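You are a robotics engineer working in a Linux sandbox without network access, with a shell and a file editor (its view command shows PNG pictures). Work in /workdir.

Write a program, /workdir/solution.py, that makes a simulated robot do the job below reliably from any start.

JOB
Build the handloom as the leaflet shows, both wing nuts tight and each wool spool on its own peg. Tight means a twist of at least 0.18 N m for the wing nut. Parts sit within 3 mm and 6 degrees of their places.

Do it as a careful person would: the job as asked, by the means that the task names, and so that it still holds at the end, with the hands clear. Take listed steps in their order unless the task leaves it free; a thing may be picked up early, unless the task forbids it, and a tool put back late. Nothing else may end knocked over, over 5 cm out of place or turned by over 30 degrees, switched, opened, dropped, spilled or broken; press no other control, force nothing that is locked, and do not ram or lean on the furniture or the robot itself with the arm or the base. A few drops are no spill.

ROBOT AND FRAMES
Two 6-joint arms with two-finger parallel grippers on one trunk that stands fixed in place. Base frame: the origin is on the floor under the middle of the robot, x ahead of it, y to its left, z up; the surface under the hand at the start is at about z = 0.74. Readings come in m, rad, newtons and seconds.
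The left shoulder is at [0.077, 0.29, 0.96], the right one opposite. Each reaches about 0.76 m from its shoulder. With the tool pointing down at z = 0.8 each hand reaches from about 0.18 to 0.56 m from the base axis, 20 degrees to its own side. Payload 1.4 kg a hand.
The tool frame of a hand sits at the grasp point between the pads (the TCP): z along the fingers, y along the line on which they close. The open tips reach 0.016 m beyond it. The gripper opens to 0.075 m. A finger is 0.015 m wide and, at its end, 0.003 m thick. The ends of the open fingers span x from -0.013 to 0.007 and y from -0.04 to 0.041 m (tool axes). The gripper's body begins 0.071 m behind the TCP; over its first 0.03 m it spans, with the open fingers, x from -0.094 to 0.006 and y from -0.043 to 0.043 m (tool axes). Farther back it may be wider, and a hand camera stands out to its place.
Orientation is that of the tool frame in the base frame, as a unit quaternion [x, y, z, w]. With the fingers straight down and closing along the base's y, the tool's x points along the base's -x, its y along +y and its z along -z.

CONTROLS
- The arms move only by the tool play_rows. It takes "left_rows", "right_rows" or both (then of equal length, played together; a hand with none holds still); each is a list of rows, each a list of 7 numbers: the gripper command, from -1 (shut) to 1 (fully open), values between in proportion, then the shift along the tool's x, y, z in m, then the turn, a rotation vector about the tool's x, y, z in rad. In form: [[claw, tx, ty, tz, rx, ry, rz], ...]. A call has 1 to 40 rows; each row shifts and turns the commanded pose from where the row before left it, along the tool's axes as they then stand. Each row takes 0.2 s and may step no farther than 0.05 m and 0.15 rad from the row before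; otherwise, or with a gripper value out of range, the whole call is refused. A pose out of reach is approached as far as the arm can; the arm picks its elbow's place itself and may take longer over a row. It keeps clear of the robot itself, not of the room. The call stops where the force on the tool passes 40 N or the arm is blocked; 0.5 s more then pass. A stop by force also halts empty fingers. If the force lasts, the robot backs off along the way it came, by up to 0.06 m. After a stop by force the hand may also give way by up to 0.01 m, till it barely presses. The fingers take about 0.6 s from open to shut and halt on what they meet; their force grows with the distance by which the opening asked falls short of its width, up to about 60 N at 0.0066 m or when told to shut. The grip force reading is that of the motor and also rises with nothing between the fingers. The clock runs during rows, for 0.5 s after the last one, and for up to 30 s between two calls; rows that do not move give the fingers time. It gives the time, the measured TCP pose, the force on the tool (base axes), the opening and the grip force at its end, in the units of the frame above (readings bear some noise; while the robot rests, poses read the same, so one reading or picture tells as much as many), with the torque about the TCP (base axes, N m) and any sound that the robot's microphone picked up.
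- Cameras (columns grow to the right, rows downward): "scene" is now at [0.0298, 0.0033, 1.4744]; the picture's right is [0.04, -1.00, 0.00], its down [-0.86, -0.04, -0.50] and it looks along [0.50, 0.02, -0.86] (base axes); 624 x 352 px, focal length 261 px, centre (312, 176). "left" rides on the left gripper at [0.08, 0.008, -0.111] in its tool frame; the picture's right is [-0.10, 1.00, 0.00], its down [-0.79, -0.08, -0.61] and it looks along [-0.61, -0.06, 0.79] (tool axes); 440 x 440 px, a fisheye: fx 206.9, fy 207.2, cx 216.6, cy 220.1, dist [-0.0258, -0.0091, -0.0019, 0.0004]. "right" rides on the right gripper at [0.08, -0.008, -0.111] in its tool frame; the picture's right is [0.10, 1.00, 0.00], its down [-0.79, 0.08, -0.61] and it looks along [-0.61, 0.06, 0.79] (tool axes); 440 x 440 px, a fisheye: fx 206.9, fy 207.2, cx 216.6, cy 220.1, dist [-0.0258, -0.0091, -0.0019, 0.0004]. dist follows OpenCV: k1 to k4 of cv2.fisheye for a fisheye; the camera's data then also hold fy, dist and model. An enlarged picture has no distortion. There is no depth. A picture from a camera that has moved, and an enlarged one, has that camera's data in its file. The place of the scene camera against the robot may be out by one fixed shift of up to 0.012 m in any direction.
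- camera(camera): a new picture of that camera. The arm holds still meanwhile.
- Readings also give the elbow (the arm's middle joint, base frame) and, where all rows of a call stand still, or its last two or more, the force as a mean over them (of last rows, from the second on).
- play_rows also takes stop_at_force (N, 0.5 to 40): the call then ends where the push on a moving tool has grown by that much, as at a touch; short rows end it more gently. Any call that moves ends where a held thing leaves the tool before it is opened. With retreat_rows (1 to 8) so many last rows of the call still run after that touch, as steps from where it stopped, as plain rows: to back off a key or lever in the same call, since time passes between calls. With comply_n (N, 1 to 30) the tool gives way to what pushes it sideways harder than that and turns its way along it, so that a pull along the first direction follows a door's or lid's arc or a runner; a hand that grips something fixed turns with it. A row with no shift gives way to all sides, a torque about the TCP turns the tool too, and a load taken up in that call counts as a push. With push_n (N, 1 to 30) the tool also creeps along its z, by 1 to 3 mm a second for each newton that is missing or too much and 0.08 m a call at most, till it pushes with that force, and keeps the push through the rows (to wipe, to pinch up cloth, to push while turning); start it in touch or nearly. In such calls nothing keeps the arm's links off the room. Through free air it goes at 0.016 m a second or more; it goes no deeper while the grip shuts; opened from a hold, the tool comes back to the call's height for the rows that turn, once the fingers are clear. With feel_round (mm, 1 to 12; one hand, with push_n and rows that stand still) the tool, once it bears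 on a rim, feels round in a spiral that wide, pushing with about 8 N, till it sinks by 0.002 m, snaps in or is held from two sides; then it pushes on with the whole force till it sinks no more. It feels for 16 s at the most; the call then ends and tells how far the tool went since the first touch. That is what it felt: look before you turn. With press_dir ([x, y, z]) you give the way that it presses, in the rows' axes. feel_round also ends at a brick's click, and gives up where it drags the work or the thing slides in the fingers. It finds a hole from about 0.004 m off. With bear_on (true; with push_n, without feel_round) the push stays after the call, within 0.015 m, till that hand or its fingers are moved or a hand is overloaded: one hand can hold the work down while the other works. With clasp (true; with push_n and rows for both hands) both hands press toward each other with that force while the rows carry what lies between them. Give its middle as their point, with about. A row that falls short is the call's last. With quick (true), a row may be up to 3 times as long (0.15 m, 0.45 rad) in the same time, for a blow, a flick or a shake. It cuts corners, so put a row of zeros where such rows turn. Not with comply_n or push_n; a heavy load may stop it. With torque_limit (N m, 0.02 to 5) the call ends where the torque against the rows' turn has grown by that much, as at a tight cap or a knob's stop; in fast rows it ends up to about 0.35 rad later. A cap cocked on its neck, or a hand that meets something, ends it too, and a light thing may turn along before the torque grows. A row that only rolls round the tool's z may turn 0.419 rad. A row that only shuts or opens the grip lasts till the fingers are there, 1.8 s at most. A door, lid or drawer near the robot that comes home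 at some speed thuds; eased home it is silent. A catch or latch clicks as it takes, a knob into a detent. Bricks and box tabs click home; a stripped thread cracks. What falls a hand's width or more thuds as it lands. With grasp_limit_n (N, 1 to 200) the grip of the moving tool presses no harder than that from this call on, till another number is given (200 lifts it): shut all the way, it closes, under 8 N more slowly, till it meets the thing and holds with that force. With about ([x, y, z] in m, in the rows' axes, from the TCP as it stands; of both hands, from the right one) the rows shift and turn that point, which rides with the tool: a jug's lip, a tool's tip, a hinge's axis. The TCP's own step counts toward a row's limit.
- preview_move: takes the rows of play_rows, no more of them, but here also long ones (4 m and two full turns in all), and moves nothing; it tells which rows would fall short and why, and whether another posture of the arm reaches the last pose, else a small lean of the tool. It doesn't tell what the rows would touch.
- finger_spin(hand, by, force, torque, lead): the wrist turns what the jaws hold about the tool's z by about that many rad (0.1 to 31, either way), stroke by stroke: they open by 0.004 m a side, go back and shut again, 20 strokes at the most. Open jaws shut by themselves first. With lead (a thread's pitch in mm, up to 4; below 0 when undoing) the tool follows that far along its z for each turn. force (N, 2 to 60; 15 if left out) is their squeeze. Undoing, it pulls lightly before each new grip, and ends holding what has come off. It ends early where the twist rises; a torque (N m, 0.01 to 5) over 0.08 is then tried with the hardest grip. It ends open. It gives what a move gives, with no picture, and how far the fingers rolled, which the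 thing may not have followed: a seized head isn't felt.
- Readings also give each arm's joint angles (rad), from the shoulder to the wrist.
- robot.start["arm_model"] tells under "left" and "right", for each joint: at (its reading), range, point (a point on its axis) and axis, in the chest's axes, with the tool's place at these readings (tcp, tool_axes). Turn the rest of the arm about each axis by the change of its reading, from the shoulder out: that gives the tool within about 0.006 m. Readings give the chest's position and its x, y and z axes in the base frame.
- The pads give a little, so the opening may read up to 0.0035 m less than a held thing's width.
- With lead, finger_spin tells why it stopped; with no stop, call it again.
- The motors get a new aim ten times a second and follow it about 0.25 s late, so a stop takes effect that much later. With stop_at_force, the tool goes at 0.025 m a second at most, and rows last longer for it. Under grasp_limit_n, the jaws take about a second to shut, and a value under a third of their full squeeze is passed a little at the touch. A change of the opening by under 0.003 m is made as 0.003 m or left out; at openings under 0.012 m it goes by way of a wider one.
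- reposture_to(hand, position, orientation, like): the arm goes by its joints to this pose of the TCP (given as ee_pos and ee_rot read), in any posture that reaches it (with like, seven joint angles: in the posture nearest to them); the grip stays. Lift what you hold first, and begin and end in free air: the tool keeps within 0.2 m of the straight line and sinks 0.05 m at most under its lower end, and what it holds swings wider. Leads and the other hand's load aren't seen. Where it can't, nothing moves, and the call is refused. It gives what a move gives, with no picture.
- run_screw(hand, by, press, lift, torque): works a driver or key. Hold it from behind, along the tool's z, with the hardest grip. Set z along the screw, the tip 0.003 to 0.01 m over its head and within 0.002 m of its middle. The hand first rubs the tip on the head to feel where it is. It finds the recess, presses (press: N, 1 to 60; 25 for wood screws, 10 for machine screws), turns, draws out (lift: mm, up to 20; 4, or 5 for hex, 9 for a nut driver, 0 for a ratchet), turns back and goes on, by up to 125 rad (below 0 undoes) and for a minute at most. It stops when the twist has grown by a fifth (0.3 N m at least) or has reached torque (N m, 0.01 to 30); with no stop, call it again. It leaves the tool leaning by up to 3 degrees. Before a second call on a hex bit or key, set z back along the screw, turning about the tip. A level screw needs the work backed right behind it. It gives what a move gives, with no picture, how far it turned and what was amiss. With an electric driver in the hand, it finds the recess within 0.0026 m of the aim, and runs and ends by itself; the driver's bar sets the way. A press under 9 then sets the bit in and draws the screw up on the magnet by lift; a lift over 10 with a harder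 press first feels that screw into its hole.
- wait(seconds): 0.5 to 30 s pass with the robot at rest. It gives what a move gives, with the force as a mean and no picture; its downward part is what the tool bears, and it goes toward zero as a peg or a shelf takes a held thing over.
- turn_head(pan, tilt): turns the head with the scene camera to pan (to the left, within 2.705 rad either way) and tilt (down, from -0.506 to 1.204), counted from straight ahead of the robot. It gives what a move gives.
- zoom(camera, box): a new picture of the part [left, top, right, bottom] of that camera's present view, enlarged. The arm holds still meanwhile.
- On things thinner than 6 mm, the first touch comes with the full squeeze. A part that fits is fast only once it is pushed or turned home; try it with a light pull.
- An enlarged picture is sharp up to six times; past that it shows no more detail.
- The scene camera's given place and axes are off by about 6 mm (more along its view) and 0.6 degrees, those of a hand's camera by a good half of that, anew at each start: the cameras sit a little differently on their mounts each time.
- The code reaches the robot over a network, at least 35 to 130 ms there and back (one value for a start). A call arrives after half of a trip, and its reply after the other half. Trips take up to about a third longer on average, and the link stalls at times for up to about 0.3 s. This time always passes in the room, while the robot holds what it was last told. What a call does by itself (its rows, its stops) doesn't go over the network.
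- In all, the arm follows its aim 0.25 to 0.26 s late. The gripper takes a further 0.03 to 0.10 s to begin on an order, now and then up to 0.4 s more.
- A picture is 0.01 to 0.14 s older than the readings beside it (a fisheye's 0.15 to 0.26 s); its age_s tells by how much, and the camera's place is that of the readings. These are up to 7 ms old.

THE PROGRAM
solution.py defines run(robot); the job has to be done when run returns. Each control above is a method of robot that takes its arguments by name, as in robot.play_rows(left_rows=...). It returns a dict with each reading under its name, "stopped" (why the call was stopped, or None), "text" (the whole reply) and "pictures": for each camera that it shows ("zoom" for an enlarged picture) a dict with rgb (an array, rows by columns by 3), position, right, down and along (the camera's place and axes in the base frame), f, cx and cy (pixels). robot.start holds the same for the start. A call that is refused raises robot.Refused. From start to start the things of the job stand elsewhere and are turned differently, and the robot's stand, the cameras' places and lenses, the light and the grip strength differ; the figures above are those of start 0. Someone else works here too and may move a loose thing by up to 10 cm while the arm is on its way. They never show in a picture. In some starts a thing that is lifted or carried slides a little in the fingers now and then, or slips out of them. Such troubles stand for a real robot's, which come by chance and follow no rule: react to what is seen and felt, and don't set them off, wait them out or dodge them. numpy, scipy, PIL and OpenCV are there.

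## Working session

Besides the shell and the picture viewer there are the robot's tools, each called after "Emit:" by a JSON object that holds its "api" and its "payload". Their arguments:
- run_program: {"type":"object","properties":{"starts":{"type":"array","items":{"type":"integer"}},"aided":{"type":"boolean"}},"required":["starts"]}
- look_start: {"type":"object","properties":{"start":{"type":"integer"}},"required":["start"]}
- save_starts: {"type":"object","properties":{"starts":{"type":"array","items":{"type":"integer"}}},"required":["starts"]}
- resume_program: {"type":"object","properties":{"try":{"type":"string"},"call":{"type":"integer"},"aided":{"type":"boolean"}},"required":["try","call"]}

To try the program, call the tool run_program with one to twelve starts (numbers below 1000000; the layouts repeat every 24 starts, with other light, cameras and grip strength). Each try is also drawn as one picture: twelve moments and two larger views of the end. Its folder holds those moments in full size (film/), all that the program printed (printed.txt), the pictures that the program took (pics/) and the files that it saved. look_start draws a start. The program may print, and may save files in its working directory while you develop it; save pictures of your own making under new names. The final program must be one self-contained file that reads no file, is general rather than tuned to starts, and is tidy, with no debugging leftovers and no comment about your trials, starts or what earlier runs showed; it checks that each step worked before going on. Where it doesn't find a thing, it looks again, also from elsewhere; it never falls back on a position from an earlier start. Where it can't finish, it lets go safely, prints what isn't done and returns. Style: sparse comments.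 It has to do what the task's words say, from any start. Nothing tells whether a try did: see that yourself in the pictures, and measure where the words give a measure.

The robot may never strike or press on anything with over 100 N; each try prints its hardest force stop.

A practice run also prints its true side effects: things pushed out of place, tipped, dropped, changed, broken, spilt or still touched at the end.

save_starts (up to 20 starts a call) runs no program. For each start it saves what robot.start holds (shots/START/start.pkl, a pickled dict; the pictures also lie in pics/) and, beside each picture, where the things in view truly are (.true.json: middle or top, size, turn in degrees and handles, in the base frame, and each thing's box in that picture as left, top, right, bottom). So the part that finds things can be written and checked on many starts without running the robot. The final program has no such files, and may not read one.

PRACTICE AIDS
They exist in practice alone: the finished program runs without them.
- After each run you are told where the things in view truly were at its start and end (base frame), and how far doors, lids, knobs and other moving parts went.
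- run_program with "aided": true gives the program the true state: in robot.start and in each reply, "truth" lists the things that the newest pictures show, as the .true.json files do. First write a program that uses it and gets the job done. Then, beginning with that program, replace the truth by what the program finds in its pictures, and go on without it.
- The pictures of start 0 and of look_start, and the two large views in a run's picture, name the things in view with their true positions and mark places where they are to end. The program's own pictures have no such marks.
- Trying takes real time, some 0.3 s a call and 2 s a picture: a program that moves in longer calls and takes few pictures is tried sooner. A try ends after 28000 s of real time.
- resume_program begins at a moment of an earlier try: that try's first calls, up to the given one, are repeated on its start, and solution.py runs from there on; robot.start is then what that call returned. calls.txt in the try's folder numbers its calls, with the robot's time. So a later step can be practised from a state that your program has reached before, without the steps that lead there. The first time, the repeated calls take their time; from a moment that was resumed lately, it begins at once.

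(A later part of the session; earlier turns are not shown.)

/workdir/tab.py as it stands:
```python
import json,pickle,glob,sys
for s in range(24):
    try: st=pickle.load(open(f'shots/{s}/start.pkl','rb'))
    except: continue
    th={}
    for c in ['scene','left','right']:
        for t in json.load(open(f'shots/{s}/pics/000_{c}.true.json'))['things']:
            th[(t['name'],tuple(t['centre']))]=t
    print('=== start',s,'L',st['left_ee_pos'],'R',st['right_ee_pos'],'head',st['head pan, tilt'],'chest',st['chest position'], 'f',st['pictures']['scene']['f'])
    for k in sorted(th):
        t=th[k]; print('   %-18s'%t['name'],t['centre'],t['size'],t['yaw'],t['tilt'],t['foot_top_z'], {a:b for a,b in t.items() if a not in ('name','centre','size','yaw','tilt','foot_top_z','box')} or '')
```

```bash
cd /workdir; python3 tab.py | tail -n +221 | cut -c1-75 | grep -v -e "loom post" -e "leaflet" | sed -e 's/\[0.037, 0.035, 0.05\]//; s/\[0.032, 0.066, 0.021\]//; s/\[0.041, 0.017, 0.02\]//; s/\[0.25, 0.034, 0.0..\]//' ; python3 tab.py | grep leaflet
```

```text
   wing nut           [0.309, -0.295, 0.756]  -24.0 0 [
=== start 14 L [0.3117, 0.2467, 1.0281] R [0.2711, -0.051, 0.9721] head [0.
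   blue tray          [0.455, 0.06, 0.753] [0.74, 0.35, 0.027] -90.0 0 [0.7
   blue wool spool    [0.45, 0.386, 0.771]  -73.0 0 [0.
   cream wool spool   [0.344, 0.274, 0.771]  -28.0 0 [0
   dark top beam      [0.508, 0.06, 0.762]  -90.0 0 [0.
   forked bracket     [0.55, 0.28, 0.756]  -12.0 0 [0.
   forked bracket     [0.558, 0.345, 0.756]  -90.0 0 [
   heddle rod         [0.455, -0.259, 0.761] [0.25, 0.014, 0.014] 0.0 9 [0.
   loom base          [0.38, 0.06, 0.774] [0.27, 0.15, 0.056] -90.0 0 [0.74
   orange wool spool  [0.6, 0.404, 0.771]  -68.0 0 [0.7
   red wool spool     [0.437, 0.318, 0.771]  145.0 0 [0
   thick lower beam   [0.578, 0.06, 0.765]  -90.0 0 [0.
   wing nut           [0.261, -0.012, 0.751]  3.0 9 [0.
   wing nut           [0.417, -0.123, 0.756]  4.0 0 [0.
=== start 15 L [0.2811, 0.4287, 0.9921] R [0.339, -0.2071, 0.9721] head [-0
   blue tray          [0.455, -0.09, 0.753] [0.74, 0.35, 0.027] -90.0 0 [0.
   blue wool spool    [0.26, 0.231, 0.765]  -129.0 0 [0
   brass weight of 500 g [0.55, 0.7, 0.779] [0.041, 0.041, 0.057] 90.0 0 [0
   cream wool spool   [0.352, 0.175, 0.771]  -176.0 0 [
   dark top beam      [0.508, -0.09, 0.762]  -90.0 0 [0
   forked bracket     [0.562, 0.102, 0.756]  174.0 0 [
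   forked bracket     [0.59, 0.186, 0.756]  -90.0 0 [0
   heddle rod         [0.455, -0.409, 0.761] [0.25, 0.014, 0.014] 0.0 9 [0.
   loom base          [0.38, -0.09, 0.774] [0.27, 0.15, 0.056] -90.0 0 [0.7
   orange wool spool  [0.507, 0.087, 0.771]  -171.0 0 [
   red wool spool     [0.475, 0.145, 0.771]  -23.0 0 [0
   thick lower beam   [0.578, -0.09, 0.765]  -90.0 0 [0
   wing nut           [0.26, -0.292, 0.75]  32.0 0 [0.7
   wing nut           [0.36, -0.311, 0.756]  131.0 0 [0
=== start 16 L [0.3018, 0.1484, 0.9714] R [0.2762, -0.4461, 0.9694] head [0
   blue tray          [0.455, 0.06, 0.753] [0.74, 0.35, 0.027] -90.0 0 [0.7
   blue wool spool    [0.338, 0.234, 0.771]  -170.0 0 [
   cream wool spool   [0.366, 0.319, 0.771]  -46.0 0 [0
   dark top beam      [0.508, 0.06, 0.762]  -90.0 0 [0.
   forked bracket     [0.42, 0.402, 0.756]  -115.0 0 [
   forked bracket     [0.544, 0.312, 0.756]  -139.0 0 
   heddle rod         [0.455, -0.259, 0.761] [0.25, 0.014, 0.014] 0.0 9 [0.
   loom base          [0.38, 0.06, 0.774] [0.27, 0.15, 0.056] -90.0 0 [0.74
   orange wool spool  [0.455, 0.295, 0.771]  8.0 0 [0.7
   red wool spool     [0.666, 0.38, 0.765]  -8.0 0 [0.7
   thick lower beam   [0.578, 0.084, 0.765]  97.0 0 [0.
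   wing nut           [0.415, -0.201, 0.756]  50.0 0 [0
   wing nut           [0.443, -0.355, 0.75]  -60.0 0 [0
=== start 17 L [0.2502, 0.4777, 1.0091] R [0.3148, -0.1186, 0.9717] head [-
   blue tray          [0.455, 0.01, 0.753] [0.74, 0.35, 0.027] -90.0 0 [0.7
   blue wool spool    [0.364, 0.2, 0.771]  171.0 0 [0.7
   cream wool spool   [0.377, 0.348, 0.771]  103.0 0 [0
   dark top beam      [0.508, 0.01, 0.762]  -90.0 0 [0.
   forked bracket     [0.539, 0.27, 0.756]  -90.0 0 [0
   forked bracket     [0.561, 0.194, 0.756]  136.0 0 [
   heddle rod         [0.455, -0.309, 0.761] [0.25, 0.014, 0.014] 0.0 9 [0.
   loom base          [0.38, 0.01, 0.774] [0.27, 0.15, 0.056] -90.0 0 [0.74
   orange wool spool  [0.494, 0.168, 0.771]  -179.0 0 [
   red wool spool     [0.481, 0.339, 0.771]  60.0 0 [0.
   thick lower beam   [0.578, 0.01, 0.765]  -90.0 0 [0.
   wing nut           [0.319, -0.224, 0.756]  64.0 0 [0
=== start 18 L [0.306, 0.3751, 0.9697] R [0.3031, -0.2527, 1.0302] head [-0
   blue tray          [0.405, -0.14, 0.753] [0.74, 0.35, 0.027] -90.0 0 [0.
   blue wool spool    [0.556, 0.022, 0.771]  29.0 1 [0.
   brass weight of 500 g [0.5, 0.65, 0.779] [0.041, 0.041, 0.057] 90.0 0 [0
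   cream wool spool   [0.281, 0.074, 0.771]  100.0 0 [0
   dark top beam      [0.458, -0.14, 0.762]  -90.0 0 [0
   forked bracket     [0.468, 0.051, 0.756]  53.0 0 [0
   forked bracket     [0.496, 0.194, 0.756]  126.0 0 [
   heddle rod         [0.405, -0.459, 0.761] [0.25, 0.014, 0.014] 0.0 9 [0.
   loom base          [0.33, -0.14, 0.774] [0.27, 0.15, 0.056] -90.0 0 [0.7
   orange wool spool  [0.624, 0.165, 0.765]  -136.0 0 [
   red wool spool     [0.348, 0.164, 0.771]  -180.0 0 [
   thick lower beam   [0.528, -0.14, 0.765]  -90.0 0 [0
   wing nut           [0.211, -0.094, 0.75]  50.0 0 [0.
   wing nut           [0.357, -0.603, 0.75]  -80.0 0 [0
=== start 19 L [0.2708, 0.4493, 0.9695] R [0.2514, -0.4775, 0.9704] head [-
   blue wool spool    [0.471, 0.213, 0.771]  3.0 0 [0.7
   cream wool spool   [0.453, 0.278, 0.771]  11.0 0 [0.
   dark top beam      [0.558, -0.04, 0.762]  -90.0 0 [0
   forked bracket     [0.535, 0.153, 0.756]  76.0 0 [0
   forked bracket     [0.635, 0.178, 0.756]  -42.0 0 [
   heddle rod         [0.505, -0.359, 0.761] [0.25, 0.014, 0.014] 0.0 9 [0.
   orange wool spool  [0.376, 0.206, 0.771]  -113.0 0 [
   red wool spool     [0.531, 0.223, 0.771]  174.0 0 [0
   thick lower beam   [0.624, -0.019, 0.765]  -91.0 0 [
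   wing nut           [0.303, -0.273, 0.75]  89.0 0 [0.
   wing nut           [0.581, -0.298, 0.756]  176.0 0 [
=== start 20 L [0.3391, 0.2029, 0.9719] R [0.3158, -0.0925, 0.9723] head [0
   blue tray          [0.455, 0.01, 0.753] [0.74, 0.35, 0.027] -90.0 0 [0.7
   blue wool spool    [0.489, 0.172, 0.771]  -95.0 0 [0
   cream wool spool   [0.41, 0.236, 0.771]  120.0 0 [0.
   dark top beam      [0.508, 0.01, 0.762]  -90.0 0 [0.
   forked bracket     [0.444, 0.317, 0.756]  -172.0 0 
   forked bracket     [0.713, 0.277, 0.75]  -146.0 0 [
   heddle rod         [0.455, -0.309, 0.761] [0.25, 0.014, 0.014] 0.0 9 [0.
   loom base          [0.38, 0.01, 0.774] [0.27, 0.15, 0.056] -90.0 0 [0.74
   orange wool spool  [0.579, 0.276, 0.771]  -170.0 0 [
   red wool spool     [0.334, 0.272, 0.771]  30.0 0 [0.
   thick lower beam   [0.578, 0.01, 0.765]  -90.0 0 [0.
   wing nut           [0.257, -0.262, 0.75]  -114.0 0 [
   wing nut           [0.328, -0.197, 0.756]  -67.0 0 [
=== start 21 L [0.3421, 0.2008, 0.9716] R [0.3132, -0.1144, 0.9718] head [-
   blue tray          [0.455, 0.01, 0.753] [0.74, 0.35, 0.027] -90.0 0 [0.7
   blue wool spool    [0.305, 0.202, 0.771]  -107.0 0 [
   cream wool spool   [0.378, 0.238, 0.771]  87.0 0 [0.
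   dark top beam      [0.508, 0.01, 0.762]  -90.0 0 [0.
   forked bracket     [0.525, 0.209, 0.756]  -99.0 0 [
   forked bracket     [0.533, 0.313, 0.756]  89.0 0 [0
   heddle rod         [0.455, -0.309, 0.761] [0.25, 0.014, 0.014] 0.0 9 [0.
   loom base          [0.38, 0.01, 0.774] [0.27, 0.15, 0.056] -90.0 0 [0.74
   orange wool spool  [0.388, 0.356, 0.771]  95.0 1 [0.
   red wool spool     [0.304, 0.295, 0.771]  -144.0 1 [
   thick lower beam   [0.578, 0.01, 0.765]  -90.0 0 [0.
   wing nut           [0.38, -0.403, 0.75]  -119.0 0 [0
   wing nut           [0.41, -0.198, 0.756]  -150.0 0 [
=== start 22 L [0.3074, 0.1286, 1.0095] R [0.3094, -0.1261, 0.9718] head [-
   blue tray          [0.405, -0.04, 0.753] [0.74, 0.35, 0.027] -90.0 0 [0.
   blue wool spool    [0.208, -0.023, 0.765]  146.0 0 [
   cream wool spool   [0.278, 0.299, 0.771]  -38.0 0 [0
   dark top beam      [0.458, -0.04, 0.762]  -90.0 0 [0
   forked bracket     [0.473, 0.176, 0.756]  -180.0 0 
   forked bracket     [0.48, 0.264, 0.756]  75.0 0 [0.
   heddle rod         [0.405, -0.359, 0.761] [0.25, 0.014, 0.014] 0.0 9 [0.
   loom base          [0.33, -0.04, 0.774] [0.27, 0.15, 0.056] -90.0 0 [0.7
   orange wool spool  [0.409, 0.156, 0.771]  74.0 0 [0.
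   red wool spool     [0.211, 0.245, 0.765]  -120.0 0 [
   thick lower beam   [0.528, -0.04, 0.765]  -90.0 0 [0
   wing nut           [0.287, -0.225, 0.756]  162.0 0 [
   wing nut           [0.413, -0.306, 0.756]  164.0 0 [
=== start 23 L [0.2705, 0.0515, 1.0013] R [0.3358, -0.266, 0.9715] head [-0
   blue tray          [0.455, -0.14, 0.753] [0.74, 0.35, 0.027] -90.0 0 [0.
   blue wool spool    [0.341, 0.186, 0.771]  -173.0 0 [
   cream wool spool   [0.406, 0.205, 0.771]  88.0 0 [0.
   dark top beam      [0.508, -0.14, 0.762]  -90.0 0 [0
   forked bracket     [0.497, 0.119, 0.756]  28.0 0 [0
   forked bracket     [0.586, 0.059, 0.756]  -27.0 0 [
   heddle rod         [0.455, -0.459, 0.761] [0.25, 0.014, 0.014] 0.0 9 [0.
   loom base          [0.38, -0.14, 0.774] [0.27, 0.15, 0.056] -90.0 0 [0.7
   orange wool spool  [0.319, 0.12, 0.771]  134.0 0 [0.
   red wool spool     [0.682, 0.116, 0.765]  104.0 0 [0
   thick lower beam   [0.578, -0.14, 0.765]  -90.0 0 [0
   wing nut           [0.314, -0.337, 0.756]  79.0 0 [0
   wing nut           [0.513, -0.392, 0.756]  43.0 0 [0
   loom leaflet       [0.71, 0.019, 0.873] [0.42, 0.193, 0.265] -91.0 0 [0.74, 1.005] 
   loom leaflet       [0.708, 0.027, 0.873] [0.42, 0.193, 0.265] -90.0 0 [0.74, 1.005] 
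   loom leaflet       [0.716, -0.014, 0.873] [0.42, 0.193, 0.265] -94.0 0 [0.74, 1.005] 
```

```bash
cd /workdir; cat > solution.py <<'E'
import numpy as np, pickle
from scipy.spatial.transform import Rotation as Rot
def run(robot):
    print([m for m in dir(robot) if not m.startswith('_')])
    s=robot.start
    r=robot.reposture_to(hand='left',position=[0.25,0.5,1.0],orientation=[0,1,0,0])
    print(r['text'])
    r=robot.reposture_to(hand='right',position=[0.25,-0.5,1.0],orientation=[0,1,0,0])
    print(r['text'])
    r=robot.turn_head(pan=0.0,tilt=0.9)
    print(r.keys(), r['text'])
    r=robot.camera(camera='scene')
    p=r['pictures']['scene']
    def proj(P):
        d=np.array(P)-p['position']; z=d@p['along']
        return p['cx']+p['f']*(d@p['right'])/z, p['cy']+p['f']*(d@p['down'])/z
    def zoom(P,w):
        u,v=proj(P); h=w*352/624
        r=robot.zoom(camera='scene',box=[int(u-w/2),int(v-h/2),int(u+w/2),int(v+h/2)])
        print(r['text'], {k:(v if k!='rgb' else v.shape) for k,v in r['pictures']['zoom'].items()})
    zoom([0.71,0.019,0.873],220)
    for y in (0.12,-0.08):
        for z,x in ((0.95,0.745),(0.87,0.71),(0.79,0.66)):
            zoom([x,y,z],104)
    zoom([0.4,0,0.76],290)
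    zoom([0.33,0.01,0.77],130)
    zoom([0.49,0.01,0.77],104)
    zoom([0.49,-0.19,0.83],104)
    zoom([0.3,-0.22,0.76],104)
    zoom([0.46,0.28,0.76],104)
    zoom([0.3,0.3,0.76],104)
E
```

```text
(no output)
```

Emit:
{"api": "run_program", "payload": {"starts": [0], "aided": true}}

```text
start 0: the program ran to its end; ended at 6 s after 18 calls; force stops 0; side effects: none; picture: runs/004_start0/film.png
truly, at the start (base frame, m): loom post middle [0.454, -0.19, 0.846], turned -90.0 degrees; forked bracket middle [0.488, 0.186, 0.756], turned -136.0 degrees; loom post middle [0.526, -0.19, 0.846], turned -90.0 degrees; forked bracket middle [0.446, 0.342, 0.756], turned 96.0 degrees; thick lower beam middle [0.528, 0.01, 0.765], turned -90.0 degrees; heddle rod middle [0.405, -0.309, 0.761], turned 0.0 degrees; dark top beam middle [0.458, 0.01, 0.762], turned -90.0 degrees; red wool spool middle [0.417, 0.285, 0.771], turned -95.0 degrees; blue wool spool middle [0.287, 0.35, 0.771], turned 112.0 degrees; cream wool spool middle [0.527, 0.345, 0.771], turned -80.0 degrees; orange wool spool middle [0.316, 0.278, 0.771], turned 155.0 degrees; wing nut middle [0.269, -0.184, 0.756], turned 97.0 degrees; wing nut middle [0.337, -0.199, 0.756], turned -147.0 degrees; loom base middle [0.33, 0.01, 0.774], turned -90.0 degrees; blue tray middle [0.405, 0.01, 0.753], turned -90.0 degrees; loom leaflet middle [0.71, 0.019, 0.873], turned -91.0 degrees
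truly, at the end (base frame, m): loom post middle [0.454, -0.19, 0.846], turned -90.0 degrees; forked bracket middle [0.488, 0.186, 0.756], turned -136.0 degrees; loom post middle [0.526, -0.19, 0.846], turned -90.0 degrees; forked bracket middle [0.446, 0.342, 0.756], turned 96.0 degrees; thick lower beam middle [0.528, 0.01, 0.765], turned -90.0 degrees; heddle rod middle [0.405, -0.309, 0.761], turned 0.0 degrees; dark top beam middle [0.458, 0.01, 0.762], turned -90.0 degrees; red wool spool middle [0.417, 0.285, 0.771], turned -95.0 degrees; blue wool spool middle [0.287, 0.35, 0.771], turned 112.0 degrees; cream wool spool middle [0.527, 0.345, 0.771], turned -80.0 degrees; orange wool spool middle [0.316, 0.278, 0.771], turned 155.0 degrees; wing nut middle [0.269, -0.184, 0.756], turned 97.0 degrees; wing nut middle [0.337, -0.199, 0.756], turned -147.0 degrees; brass weight of 500 g middle [0.5, 0.8, 0.779], turned 90.0 degrees
n f, cx and cy of its own {'position': array([4.0500e-02, 2.0000e-04, 1.4859e+00]), 'right': array([ 0.0023, -1.    ,  0.    ]), 'down': array([-0.7848, -0.0018, -0.6197]), 'along': array([ 0.6197,  0.0015, -0.7849]), 'f': 1563.8, 'cx': 180.0, 'cy': 272.0, 'age_s': 0.042, 'rgb': (352, 624, 3)}
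2.15 times; it has an f, cx and cy of its own {'position': array([4.0500e-02, 2.0000e-04, 1.4859e+00]), 'right': array([ 0.0023, -1.    ,  0.    ]), 'down': array([-0.7848, -0.0018, -0.6197]), 'along': array([ 0.6197,  0.0015, -0.7849]), 'f': 560.8, 'cx': 312.0, 'cy': 58.7, 'age_s': 0.045, 'rgb': (352, 624, 3)}
4.80 times; it has an f, cx and cy of its own {'position': array([4.0500e-02, 2.0000e-04, 1.4859e+00]), 'right': array([ 0.0023, -1.    ,  0.    ]), 'down': array([-0.7848, -0.0018, -0.6197]), 'along': array([ 0.6197,  0.0015, -0.7849]), 'f': 1251.0, 'cx': 331.2, 'cy': -186.4, 'age_s': 0.025, 'rgb': (352, 624, 3)}
5.97 times; it has an f, cx and cy of its own {'position': array([4.0500e-02, 2.0000e-04, 1.4859e+00]), 'right': array([ 0.0023, -1.    ,  0.    ]), 'down': array([-0.7848, -0.0018, -0.6197]), 'along': array([ 0.6197,  0.0015, -0.7849]), 'f': 1554.9, 'cx': 329.9, 'cy': 11.9, 'age_s': 0.029, 'rgb': (352, 624, 3)}
5.97 times; it has an f, cx and cy of its own {'position': array([4.0500e-02, 2.0000e-04, 1.4859e+00]), 'right': array([ 0.0023, -1.    ,  0.    ]), 'down': array([-0.7848, -0.0018, -0.6197]), 'along': array([ 0.6197,  0.0015, -0.7849]), 'f': 1554.9, 'cx': -57.9, 'cy': 71.6, 'age_s': 0.032, 'rgb': (352, 624, 3)}
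5.97 times; it has an f, cx and cy of its own {'position': array([4.0500e-02, 2.0000e-04, 1.4859e+00]), 'right': array([ 0.0023, -1.    ,  0.    ]), 'down': array([-0.7848, -0.0018, -0.6197]), 'along': array([ 0.6197,  0.0015, -0.7849]), 'f': 1554.9, 'cx': -153.4, 'cy': -346.0, 'age_s': 0.033, 'rgb': (352, 624, 3)}
5.97 times; it has an f, cx and cy of its own {'position': array([4.0500e-02, 2.0000e-04, 1.4859e+00]), 'right': array([ 0.0023, -1.    ,  0.    ]), 'down': array([-0.7848, -0.0018, -0.6197]), 'along': array([ 0.6197,  0.0015, -0.7849]), 'f': 1554.9, 'cx': 837.0, 'cy': -47.7, 'age_s': 0.023, 'rgb': (352, 624, 3)}
6.00 times; it has an f, cx and cy of its own {'position': array([4.0500e-02, 2.0000e-04, 1.4859e+00]), 'right': array([ 0.0023, -1.    ,  0.    ]), 'down': array([-0.7848, -0.0018, -0.6197]), 'along': array([ 0.6197,  0.0015, -0.7849]), 'f': 1563.8, 'cx': 954.0, 'cy': -346.0, 'age_s': 0.046, 'rgb': (352, 624, 3)}
```

```bash
cd /workdir; ls runs/004_start0 runs/004_start0/*/; head -c 2500 runs/004_start0/printed.txt; cat runs/004_start0/calls.txt
```

```text
runs/004_start0:
calls.txt
film
film.png
pics
printed.txt
solution.py

runs/004_start0/film/:
00_0s.png
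01_0s.png
02_0s.png
03_5s.png
04_5s.png
05_5s.png
06_5s.png
07_5s.png
08_5s.png
09_6s.png
10_6s.png
11_6s.png

runs/004_start0/pics/:
000_left.json
000_left.png
000_right.json
000_right.png
000_scene.json
000_scene.png
004_scene.json
004_scene.png
005_zoom.json
005_zoom.png
006_zoom.json
006_zoom.png
007_zoom.json
007_zoom.png
008_zoom.json
008_zoom.png
009_zoom.json
009_zoom.png
010_zoom.json
010_zoom.png
011_zoom.json
011_zoom.png
012_zoom.json
012_zoom.png
013_zoom.json
013_zoom.png
014_zoom.json
014_zoom.png
015_zoom.json
015_zoom.png
016_zoom.json
016_zoom.png
017_zoom.json
017_zoom.png
018_zoom.json
018_zoom.png
['Refused', 'start']
time_s: 1.6
left_ee_pos: [0.2514, 0.5009, 0.9947]
left_ee_rot: [-0.002, 1.0, -0.001, -0.005]
left_force: [1.9, 0.1, -1.2]
left_moment: [0.1, -0.04, 0.07]
left_finger_gap: 0.075
left_grasp_force: 0.1
left_joint angles: [-0.705, 0.152, 0.0, 1.606, 1.393, 1.574, -0.702]
left_elbow: [0.1061, 0.339, 1.2208]
right_ee_pos: [0.2701, -0.0523, 1.0047]
right_ee_rot: [-0.002, 1.0, 0.003, 0.007]
right_force: [-1.2, -0.5, -0.5]
right_moment: [0.0, 0.01, 0.0]
right_finger_gap: 0.075
right_grasp_force: 0.1
right_joint angles: [0.775, 0.314, 0.0, 1.36, 1.454, 1.576, 0.773]
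right_elbow: [0.1331, -0.2291, 1.211]
chest position: [0.0001, -0.0001, 0.96]
chest axes: [[1.0, 0.0001, 0.0], [-0.0001, 1.0, 0.0], [0.0, 0.0, 1.0]]
head pan, tilt: [0.042, 1.044]
time_s: 3.3
left_ee_pos: [0.2517, 0.5009, 0.9947]
left_ee_rot: [-0.002, 1.0, -0.001, -0.005]
left_force: [0.0, 0.2, -1.3]
left_moment: [0.07, -0.06, 0.06]
left_finger_gap: 0.075
left_grasp_force: 0.1
left_joint angles: [-0.703, 0.152, 0.0, 1.606, 1.393, 1.576, -0.7]
left_elbow: [0.1061, 0.339, 1.2208]
right_ee_pos: [0.2526, -0.5027, 0.9987]
right_ee_rot: [0.002, 1.0, -0.004, -0.003]
right_force: [3.7, -2.3, 1.8]
right_moment: [-0.06, 0.0, -0.06]
right_finger_gap: 0.075
right_grasp_force: 0.0
right_joint angles: [-0.702, 0.152, 0.0, 1.588, 1.401, 1.581, -0.7]
right_elbow: [0.106, -0.339, 1.2209]
chest position: [0.0001, -0.0001, 0.96]
chest axes: [[1.0, -0.0001, 0.0], [0.0001, 1.0, 0.0], [0.0, 0.0, 1.0]]
head pan, tilt: [0.042, 1.044]
dict_keys(['stopped', 'text', 'time_s', 'left_ee_pos', 'left_ee_rot', 'left_force', 'left_moment', 'left_finger_gap', 'left_grasp_force', 'left_joint angles', 'left_elbow', 'right_ee_pos', 'right_ee_rot', 'right_force', 'right_moment', 'right_finger_gap', 'right_grasp_force', 'right_joint angles', 'right_elbow', 'chest position', 'chest axes', 'head pan, tilt', 'truth', 'pictures']) time_s: 4.5
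left_ee_pos: [0.2516, 0.501, 0.9948]
left_ee_rot: [-0.002, 1.0, -0.001, -0.005]
left_force: [1.2, 0.9, -1.2]
left_moment: [0.06, -0.09, 0.03]
left_finger_gap: 0.075
left_grasp_force: 0.1
left_joint angles: [-0.703, 0.152, 0.0, 1.606, 1.393, 1.576, -0.7]
left_elbow: [0.1061, 0.339, 1.2208]
right_ee_pos: [0.2526, -0.5027, 0.9987]
right_ee_rot: [0.002, 1.0, -0.004, -0.003]
right_force: [3.5, -1.6, 1.5]
right_moment: [-0.03, 0.04, -0.06]
right_finger_gap: 0.075
right_grasp_force: 0.1
right_joint angles: [-0.702, 0.152, 0.0, 1.588, 1.401, 1.581, -0.698]
right_elbow: [0.106, -0.339, 1.2209]
ch1 1.6 s reposture_to
2 3.3 s reposture_to
3 4.5 s turn_head
4 4.5 s camera
5 4.6 s zoom
6 4.7 s zoom
7 4.8 s zoom
8 4.8 s zoom
9 4.9 s zoom
10 5.0 s zoom
11 5.1 s zoom
12 5.2 s zoom
13 5.2 s zoom
14 5.3 s zoom
15 5.4 s zoom
16 5.5 s zoom
17 5.6 s zoom
18 5.7 s zoom
```

View /workdir/runs/004_start0/film.png

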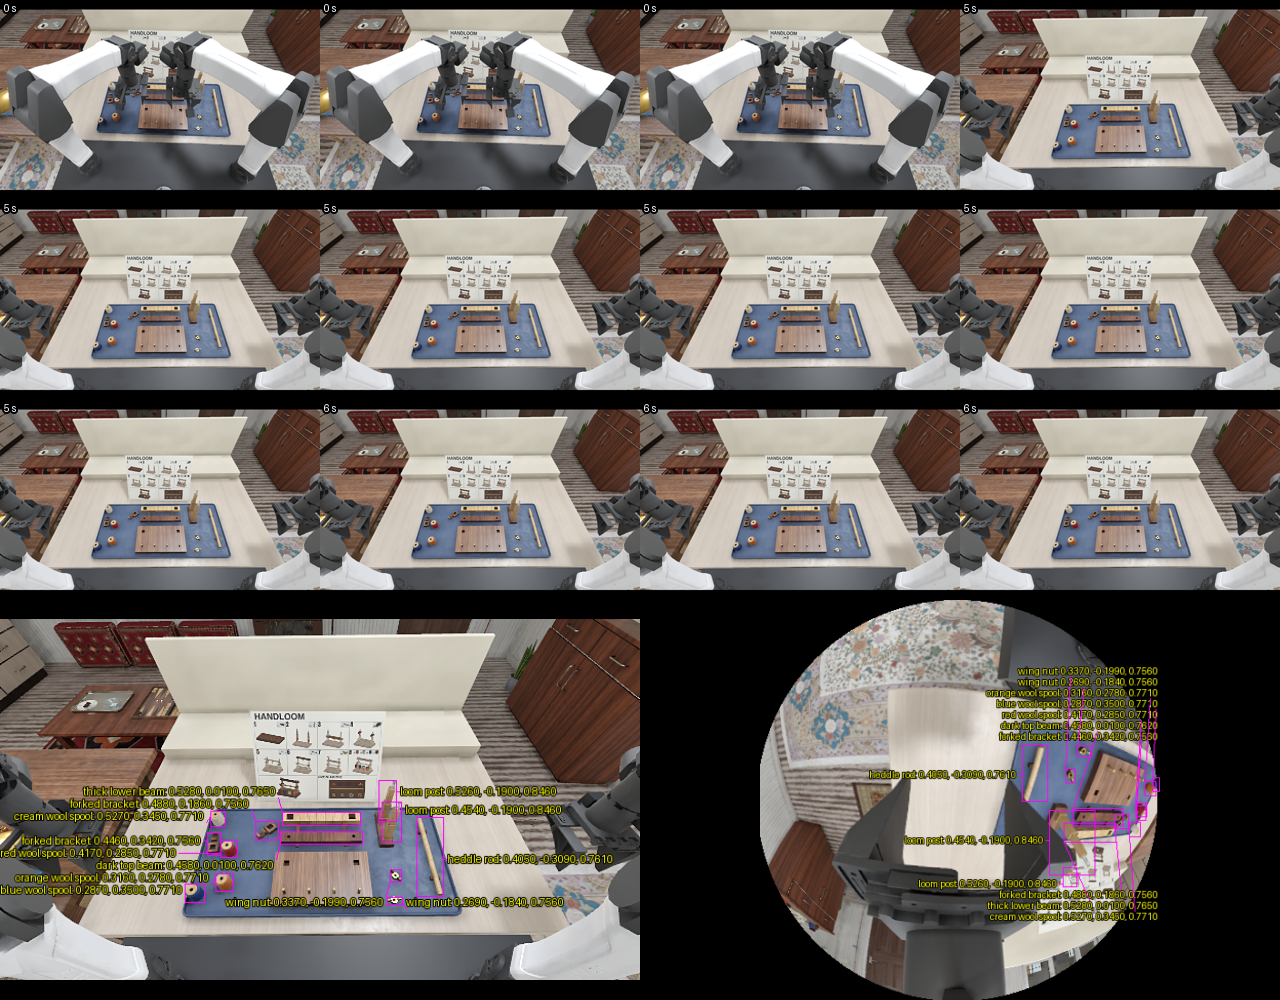

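```bash
cd /workdir; cat > mont.py <<'E'
import sys
from PIL import Image
def mont(out,files,cols=2,scale=1.0):
    ims=[Image.open(f).convert('RGB') for f in files]
    ims=[i.resize((int(i.width*scale),int(i.height*scale)),Image.LANCZOS) for i in ims]
    w=max(i.width for i in ims);h=max(i.height for i in ims)
    rows=(len(ims)+cols-1)//cols
    M=Image.new('RGB',(w*cols,h*rows))
    for k,i in enumerate(ims): M.paste(i,((k%cols)*w,(k//cols)*h))
    M.save(out)
if __name__=='__main__':
    mont(sys.argv[1],sys.argv[4:],int(sys.argv[2]),float(sys.argv[3]))
E
P=runs/004_start0/pics; mkdir -p v; python3 mont.py v/a.png 1 2 $P/005_zoom.png; python3 mont.py v/b.png 2 1.4 $P/006_zoom.png $P/009_zoom.png $P/007_zoom.png $P/010_zoom.png $P/008_zoom.png $P/011_zoom.png
```

```text
(no output)
```

View /workdir/v/a.png

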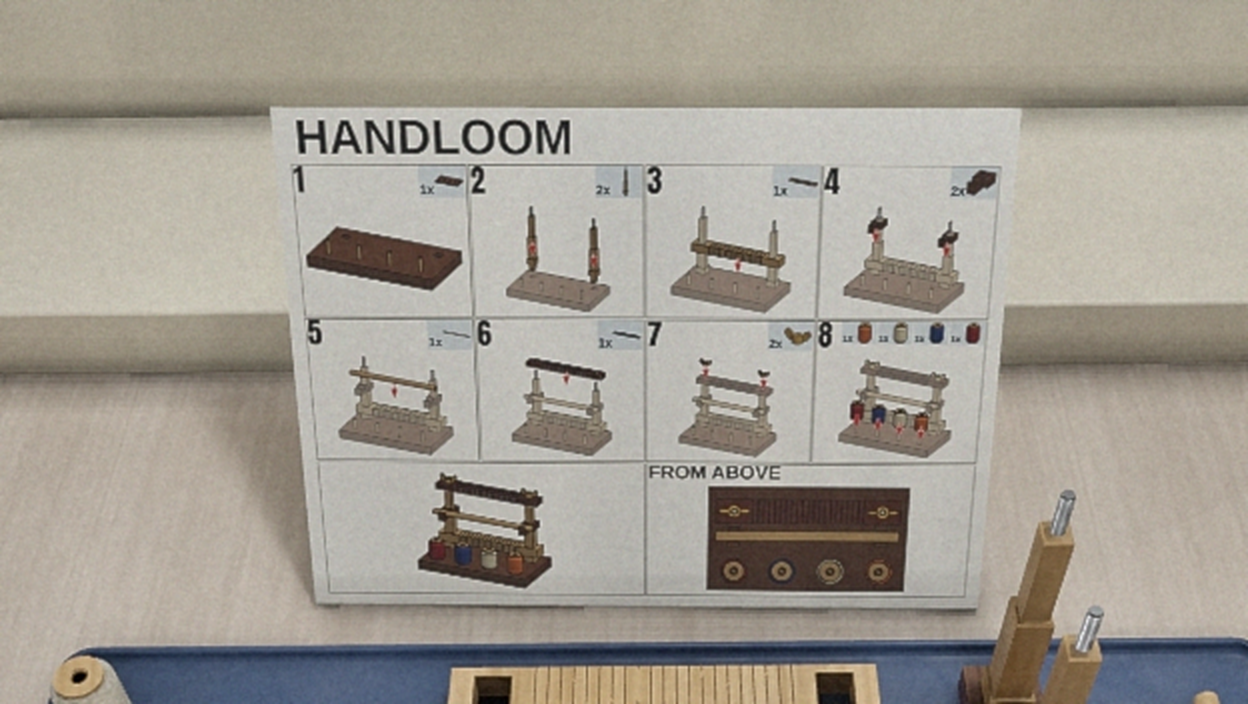

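View /workdir/v/b.png

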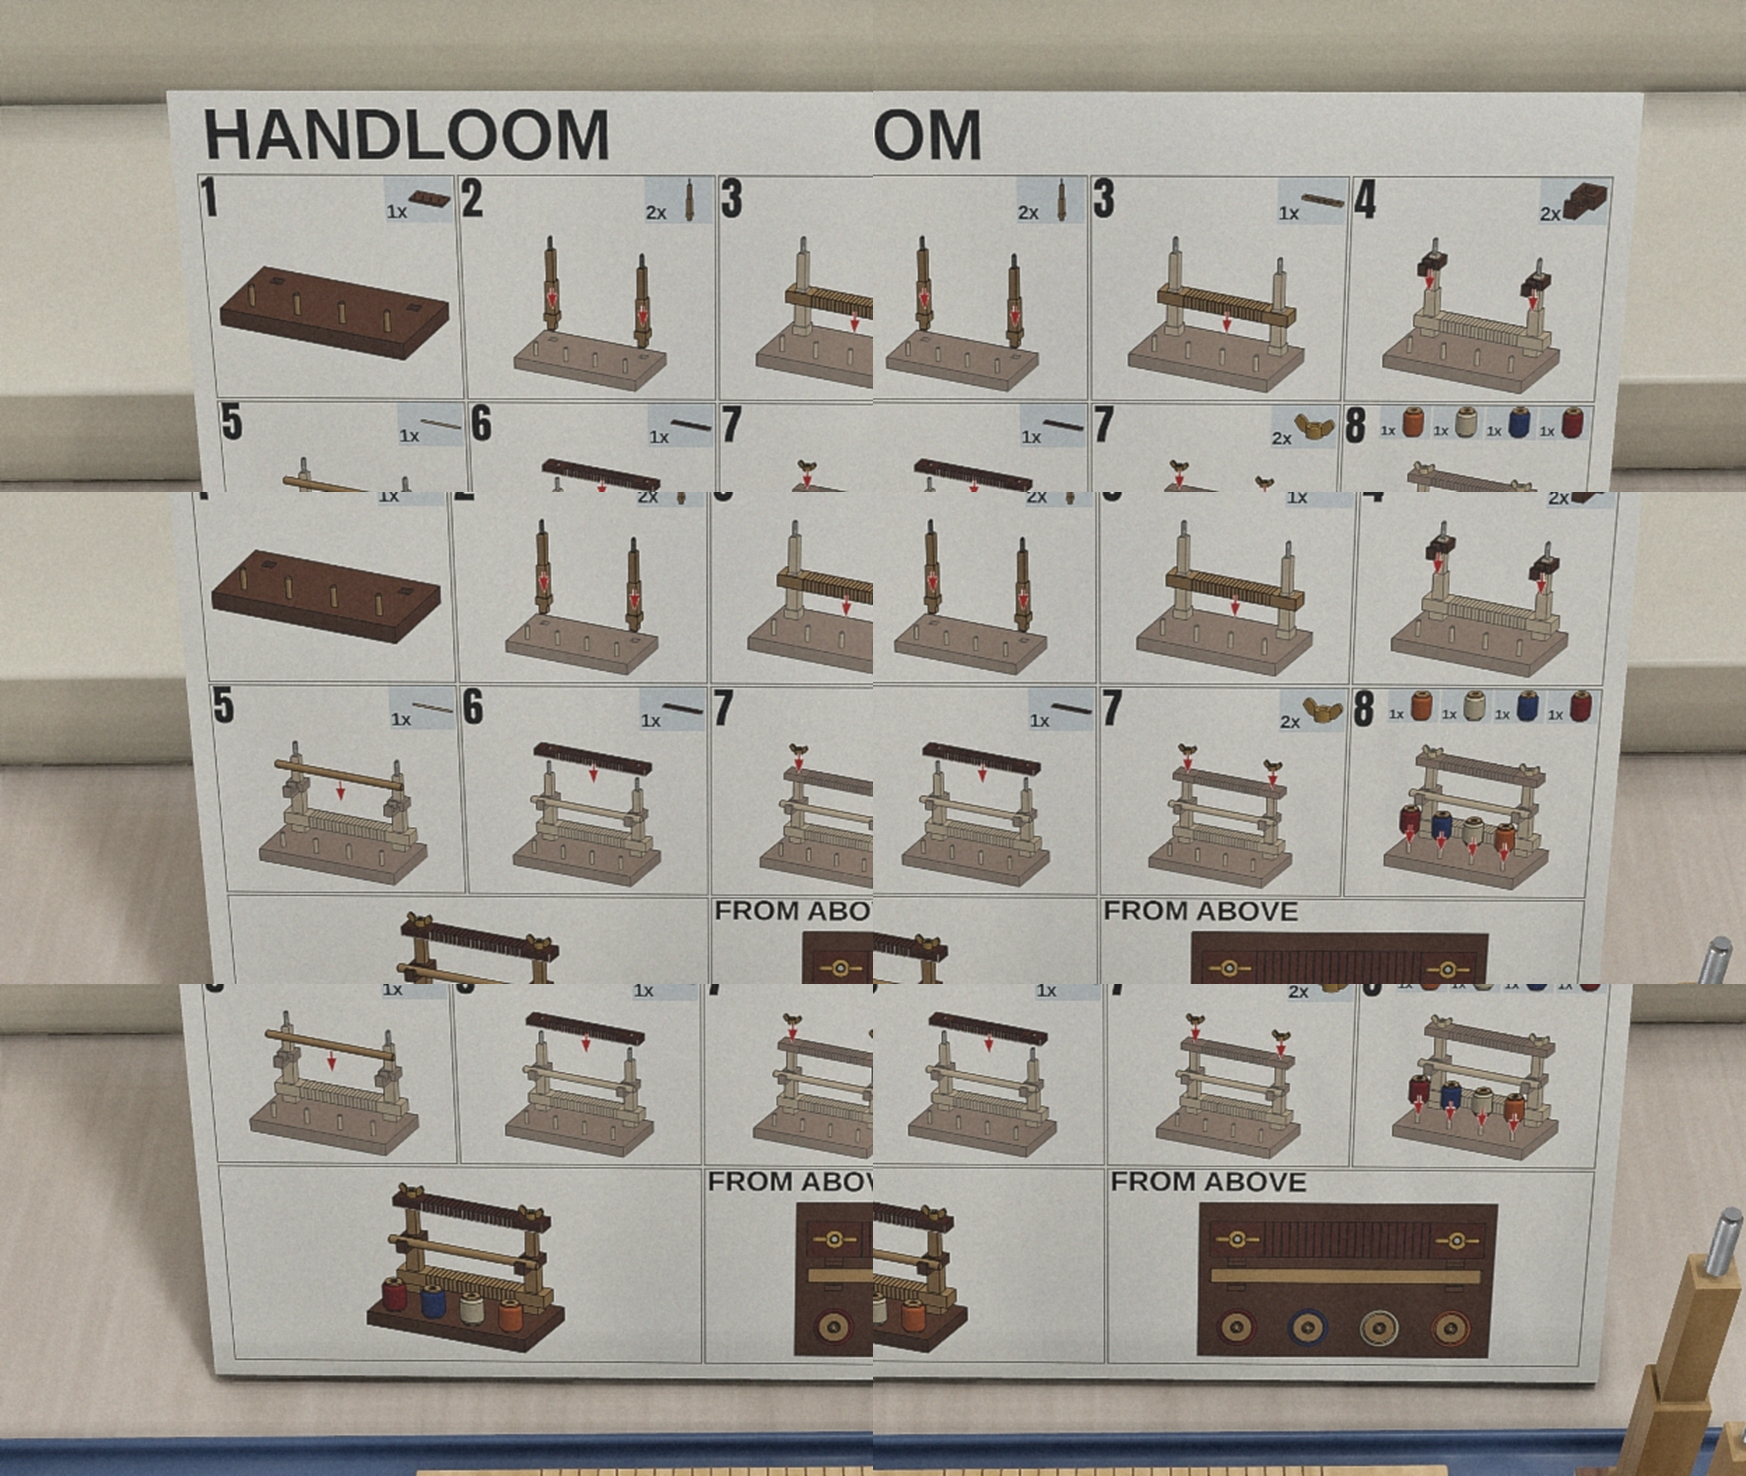

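```bash
cd /workdir; P=runs/004_start0/pics; python3 mont.py v/b.png 2 1.5 $P/013_zoom.png $P/014_zoom.png $P/015_zoom.png $P/016_zoom.png $P/017_zoom.png $P/018_zoom.png
```

```text
(no output)
```

View /workdir/v/b.png

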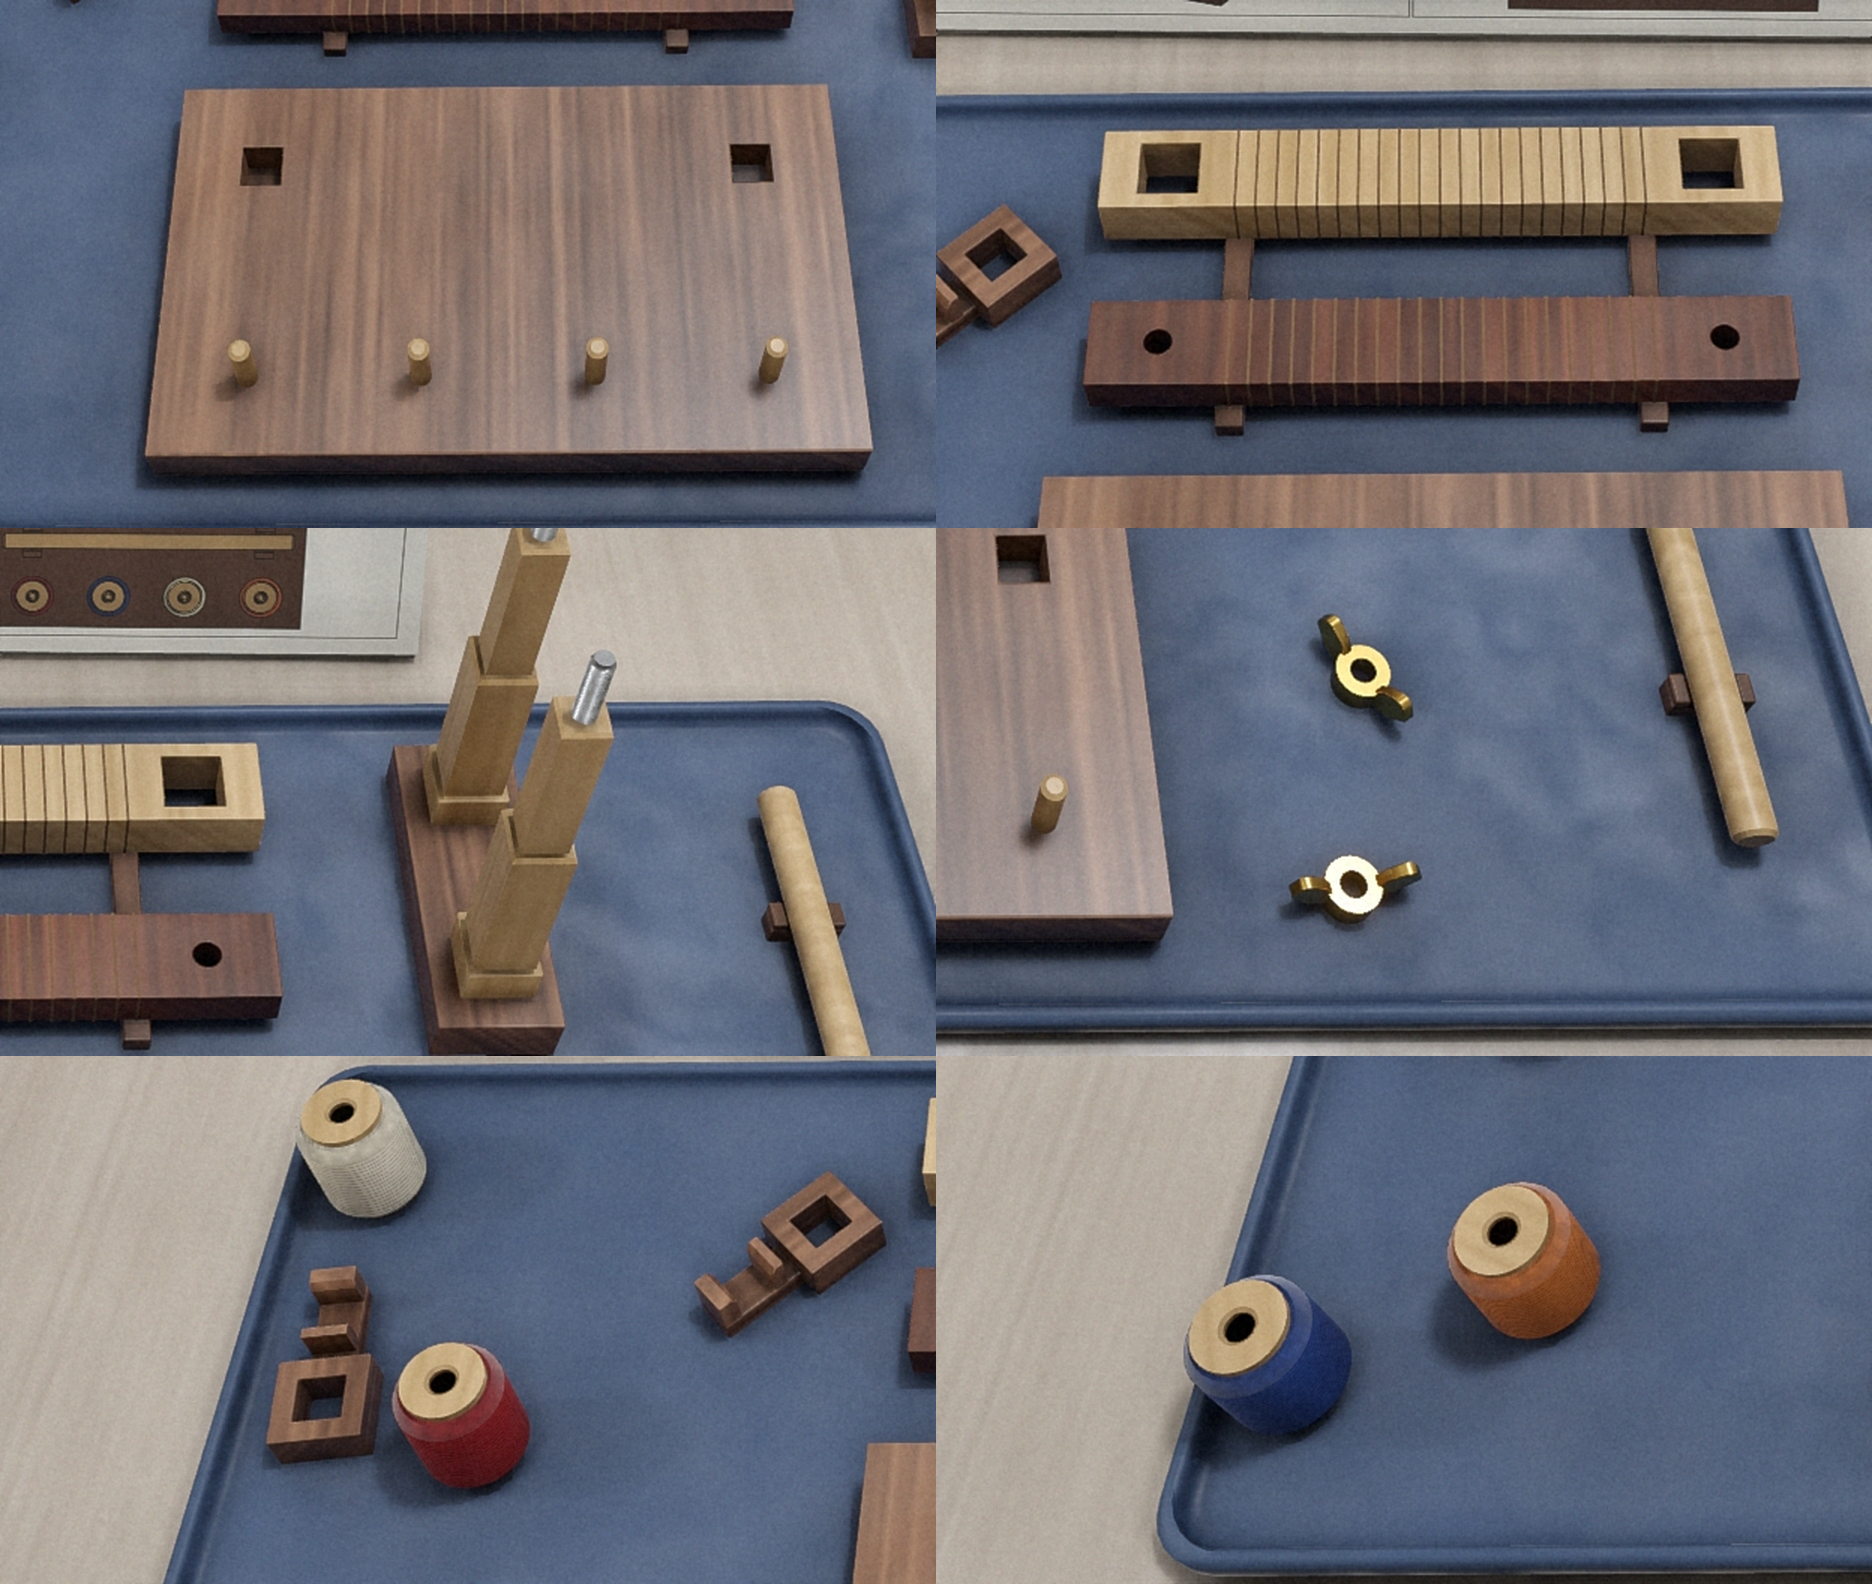

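```bash
cd /workdir; python3 - <<'E'
import pickle
from PIL import Image
M=Image.new('RGB',(624*3,352*4))
for k in range(12):
    s=pickle.load(open(f'shots/{k*2}/start.pkl','rb'))
    M.paste(Image.fromarray(s['pictures']['scene']['rgb']),((k%3)*624,(k//3)*352))
M.save('v/a.png')
E
```

```text
(no output)
```

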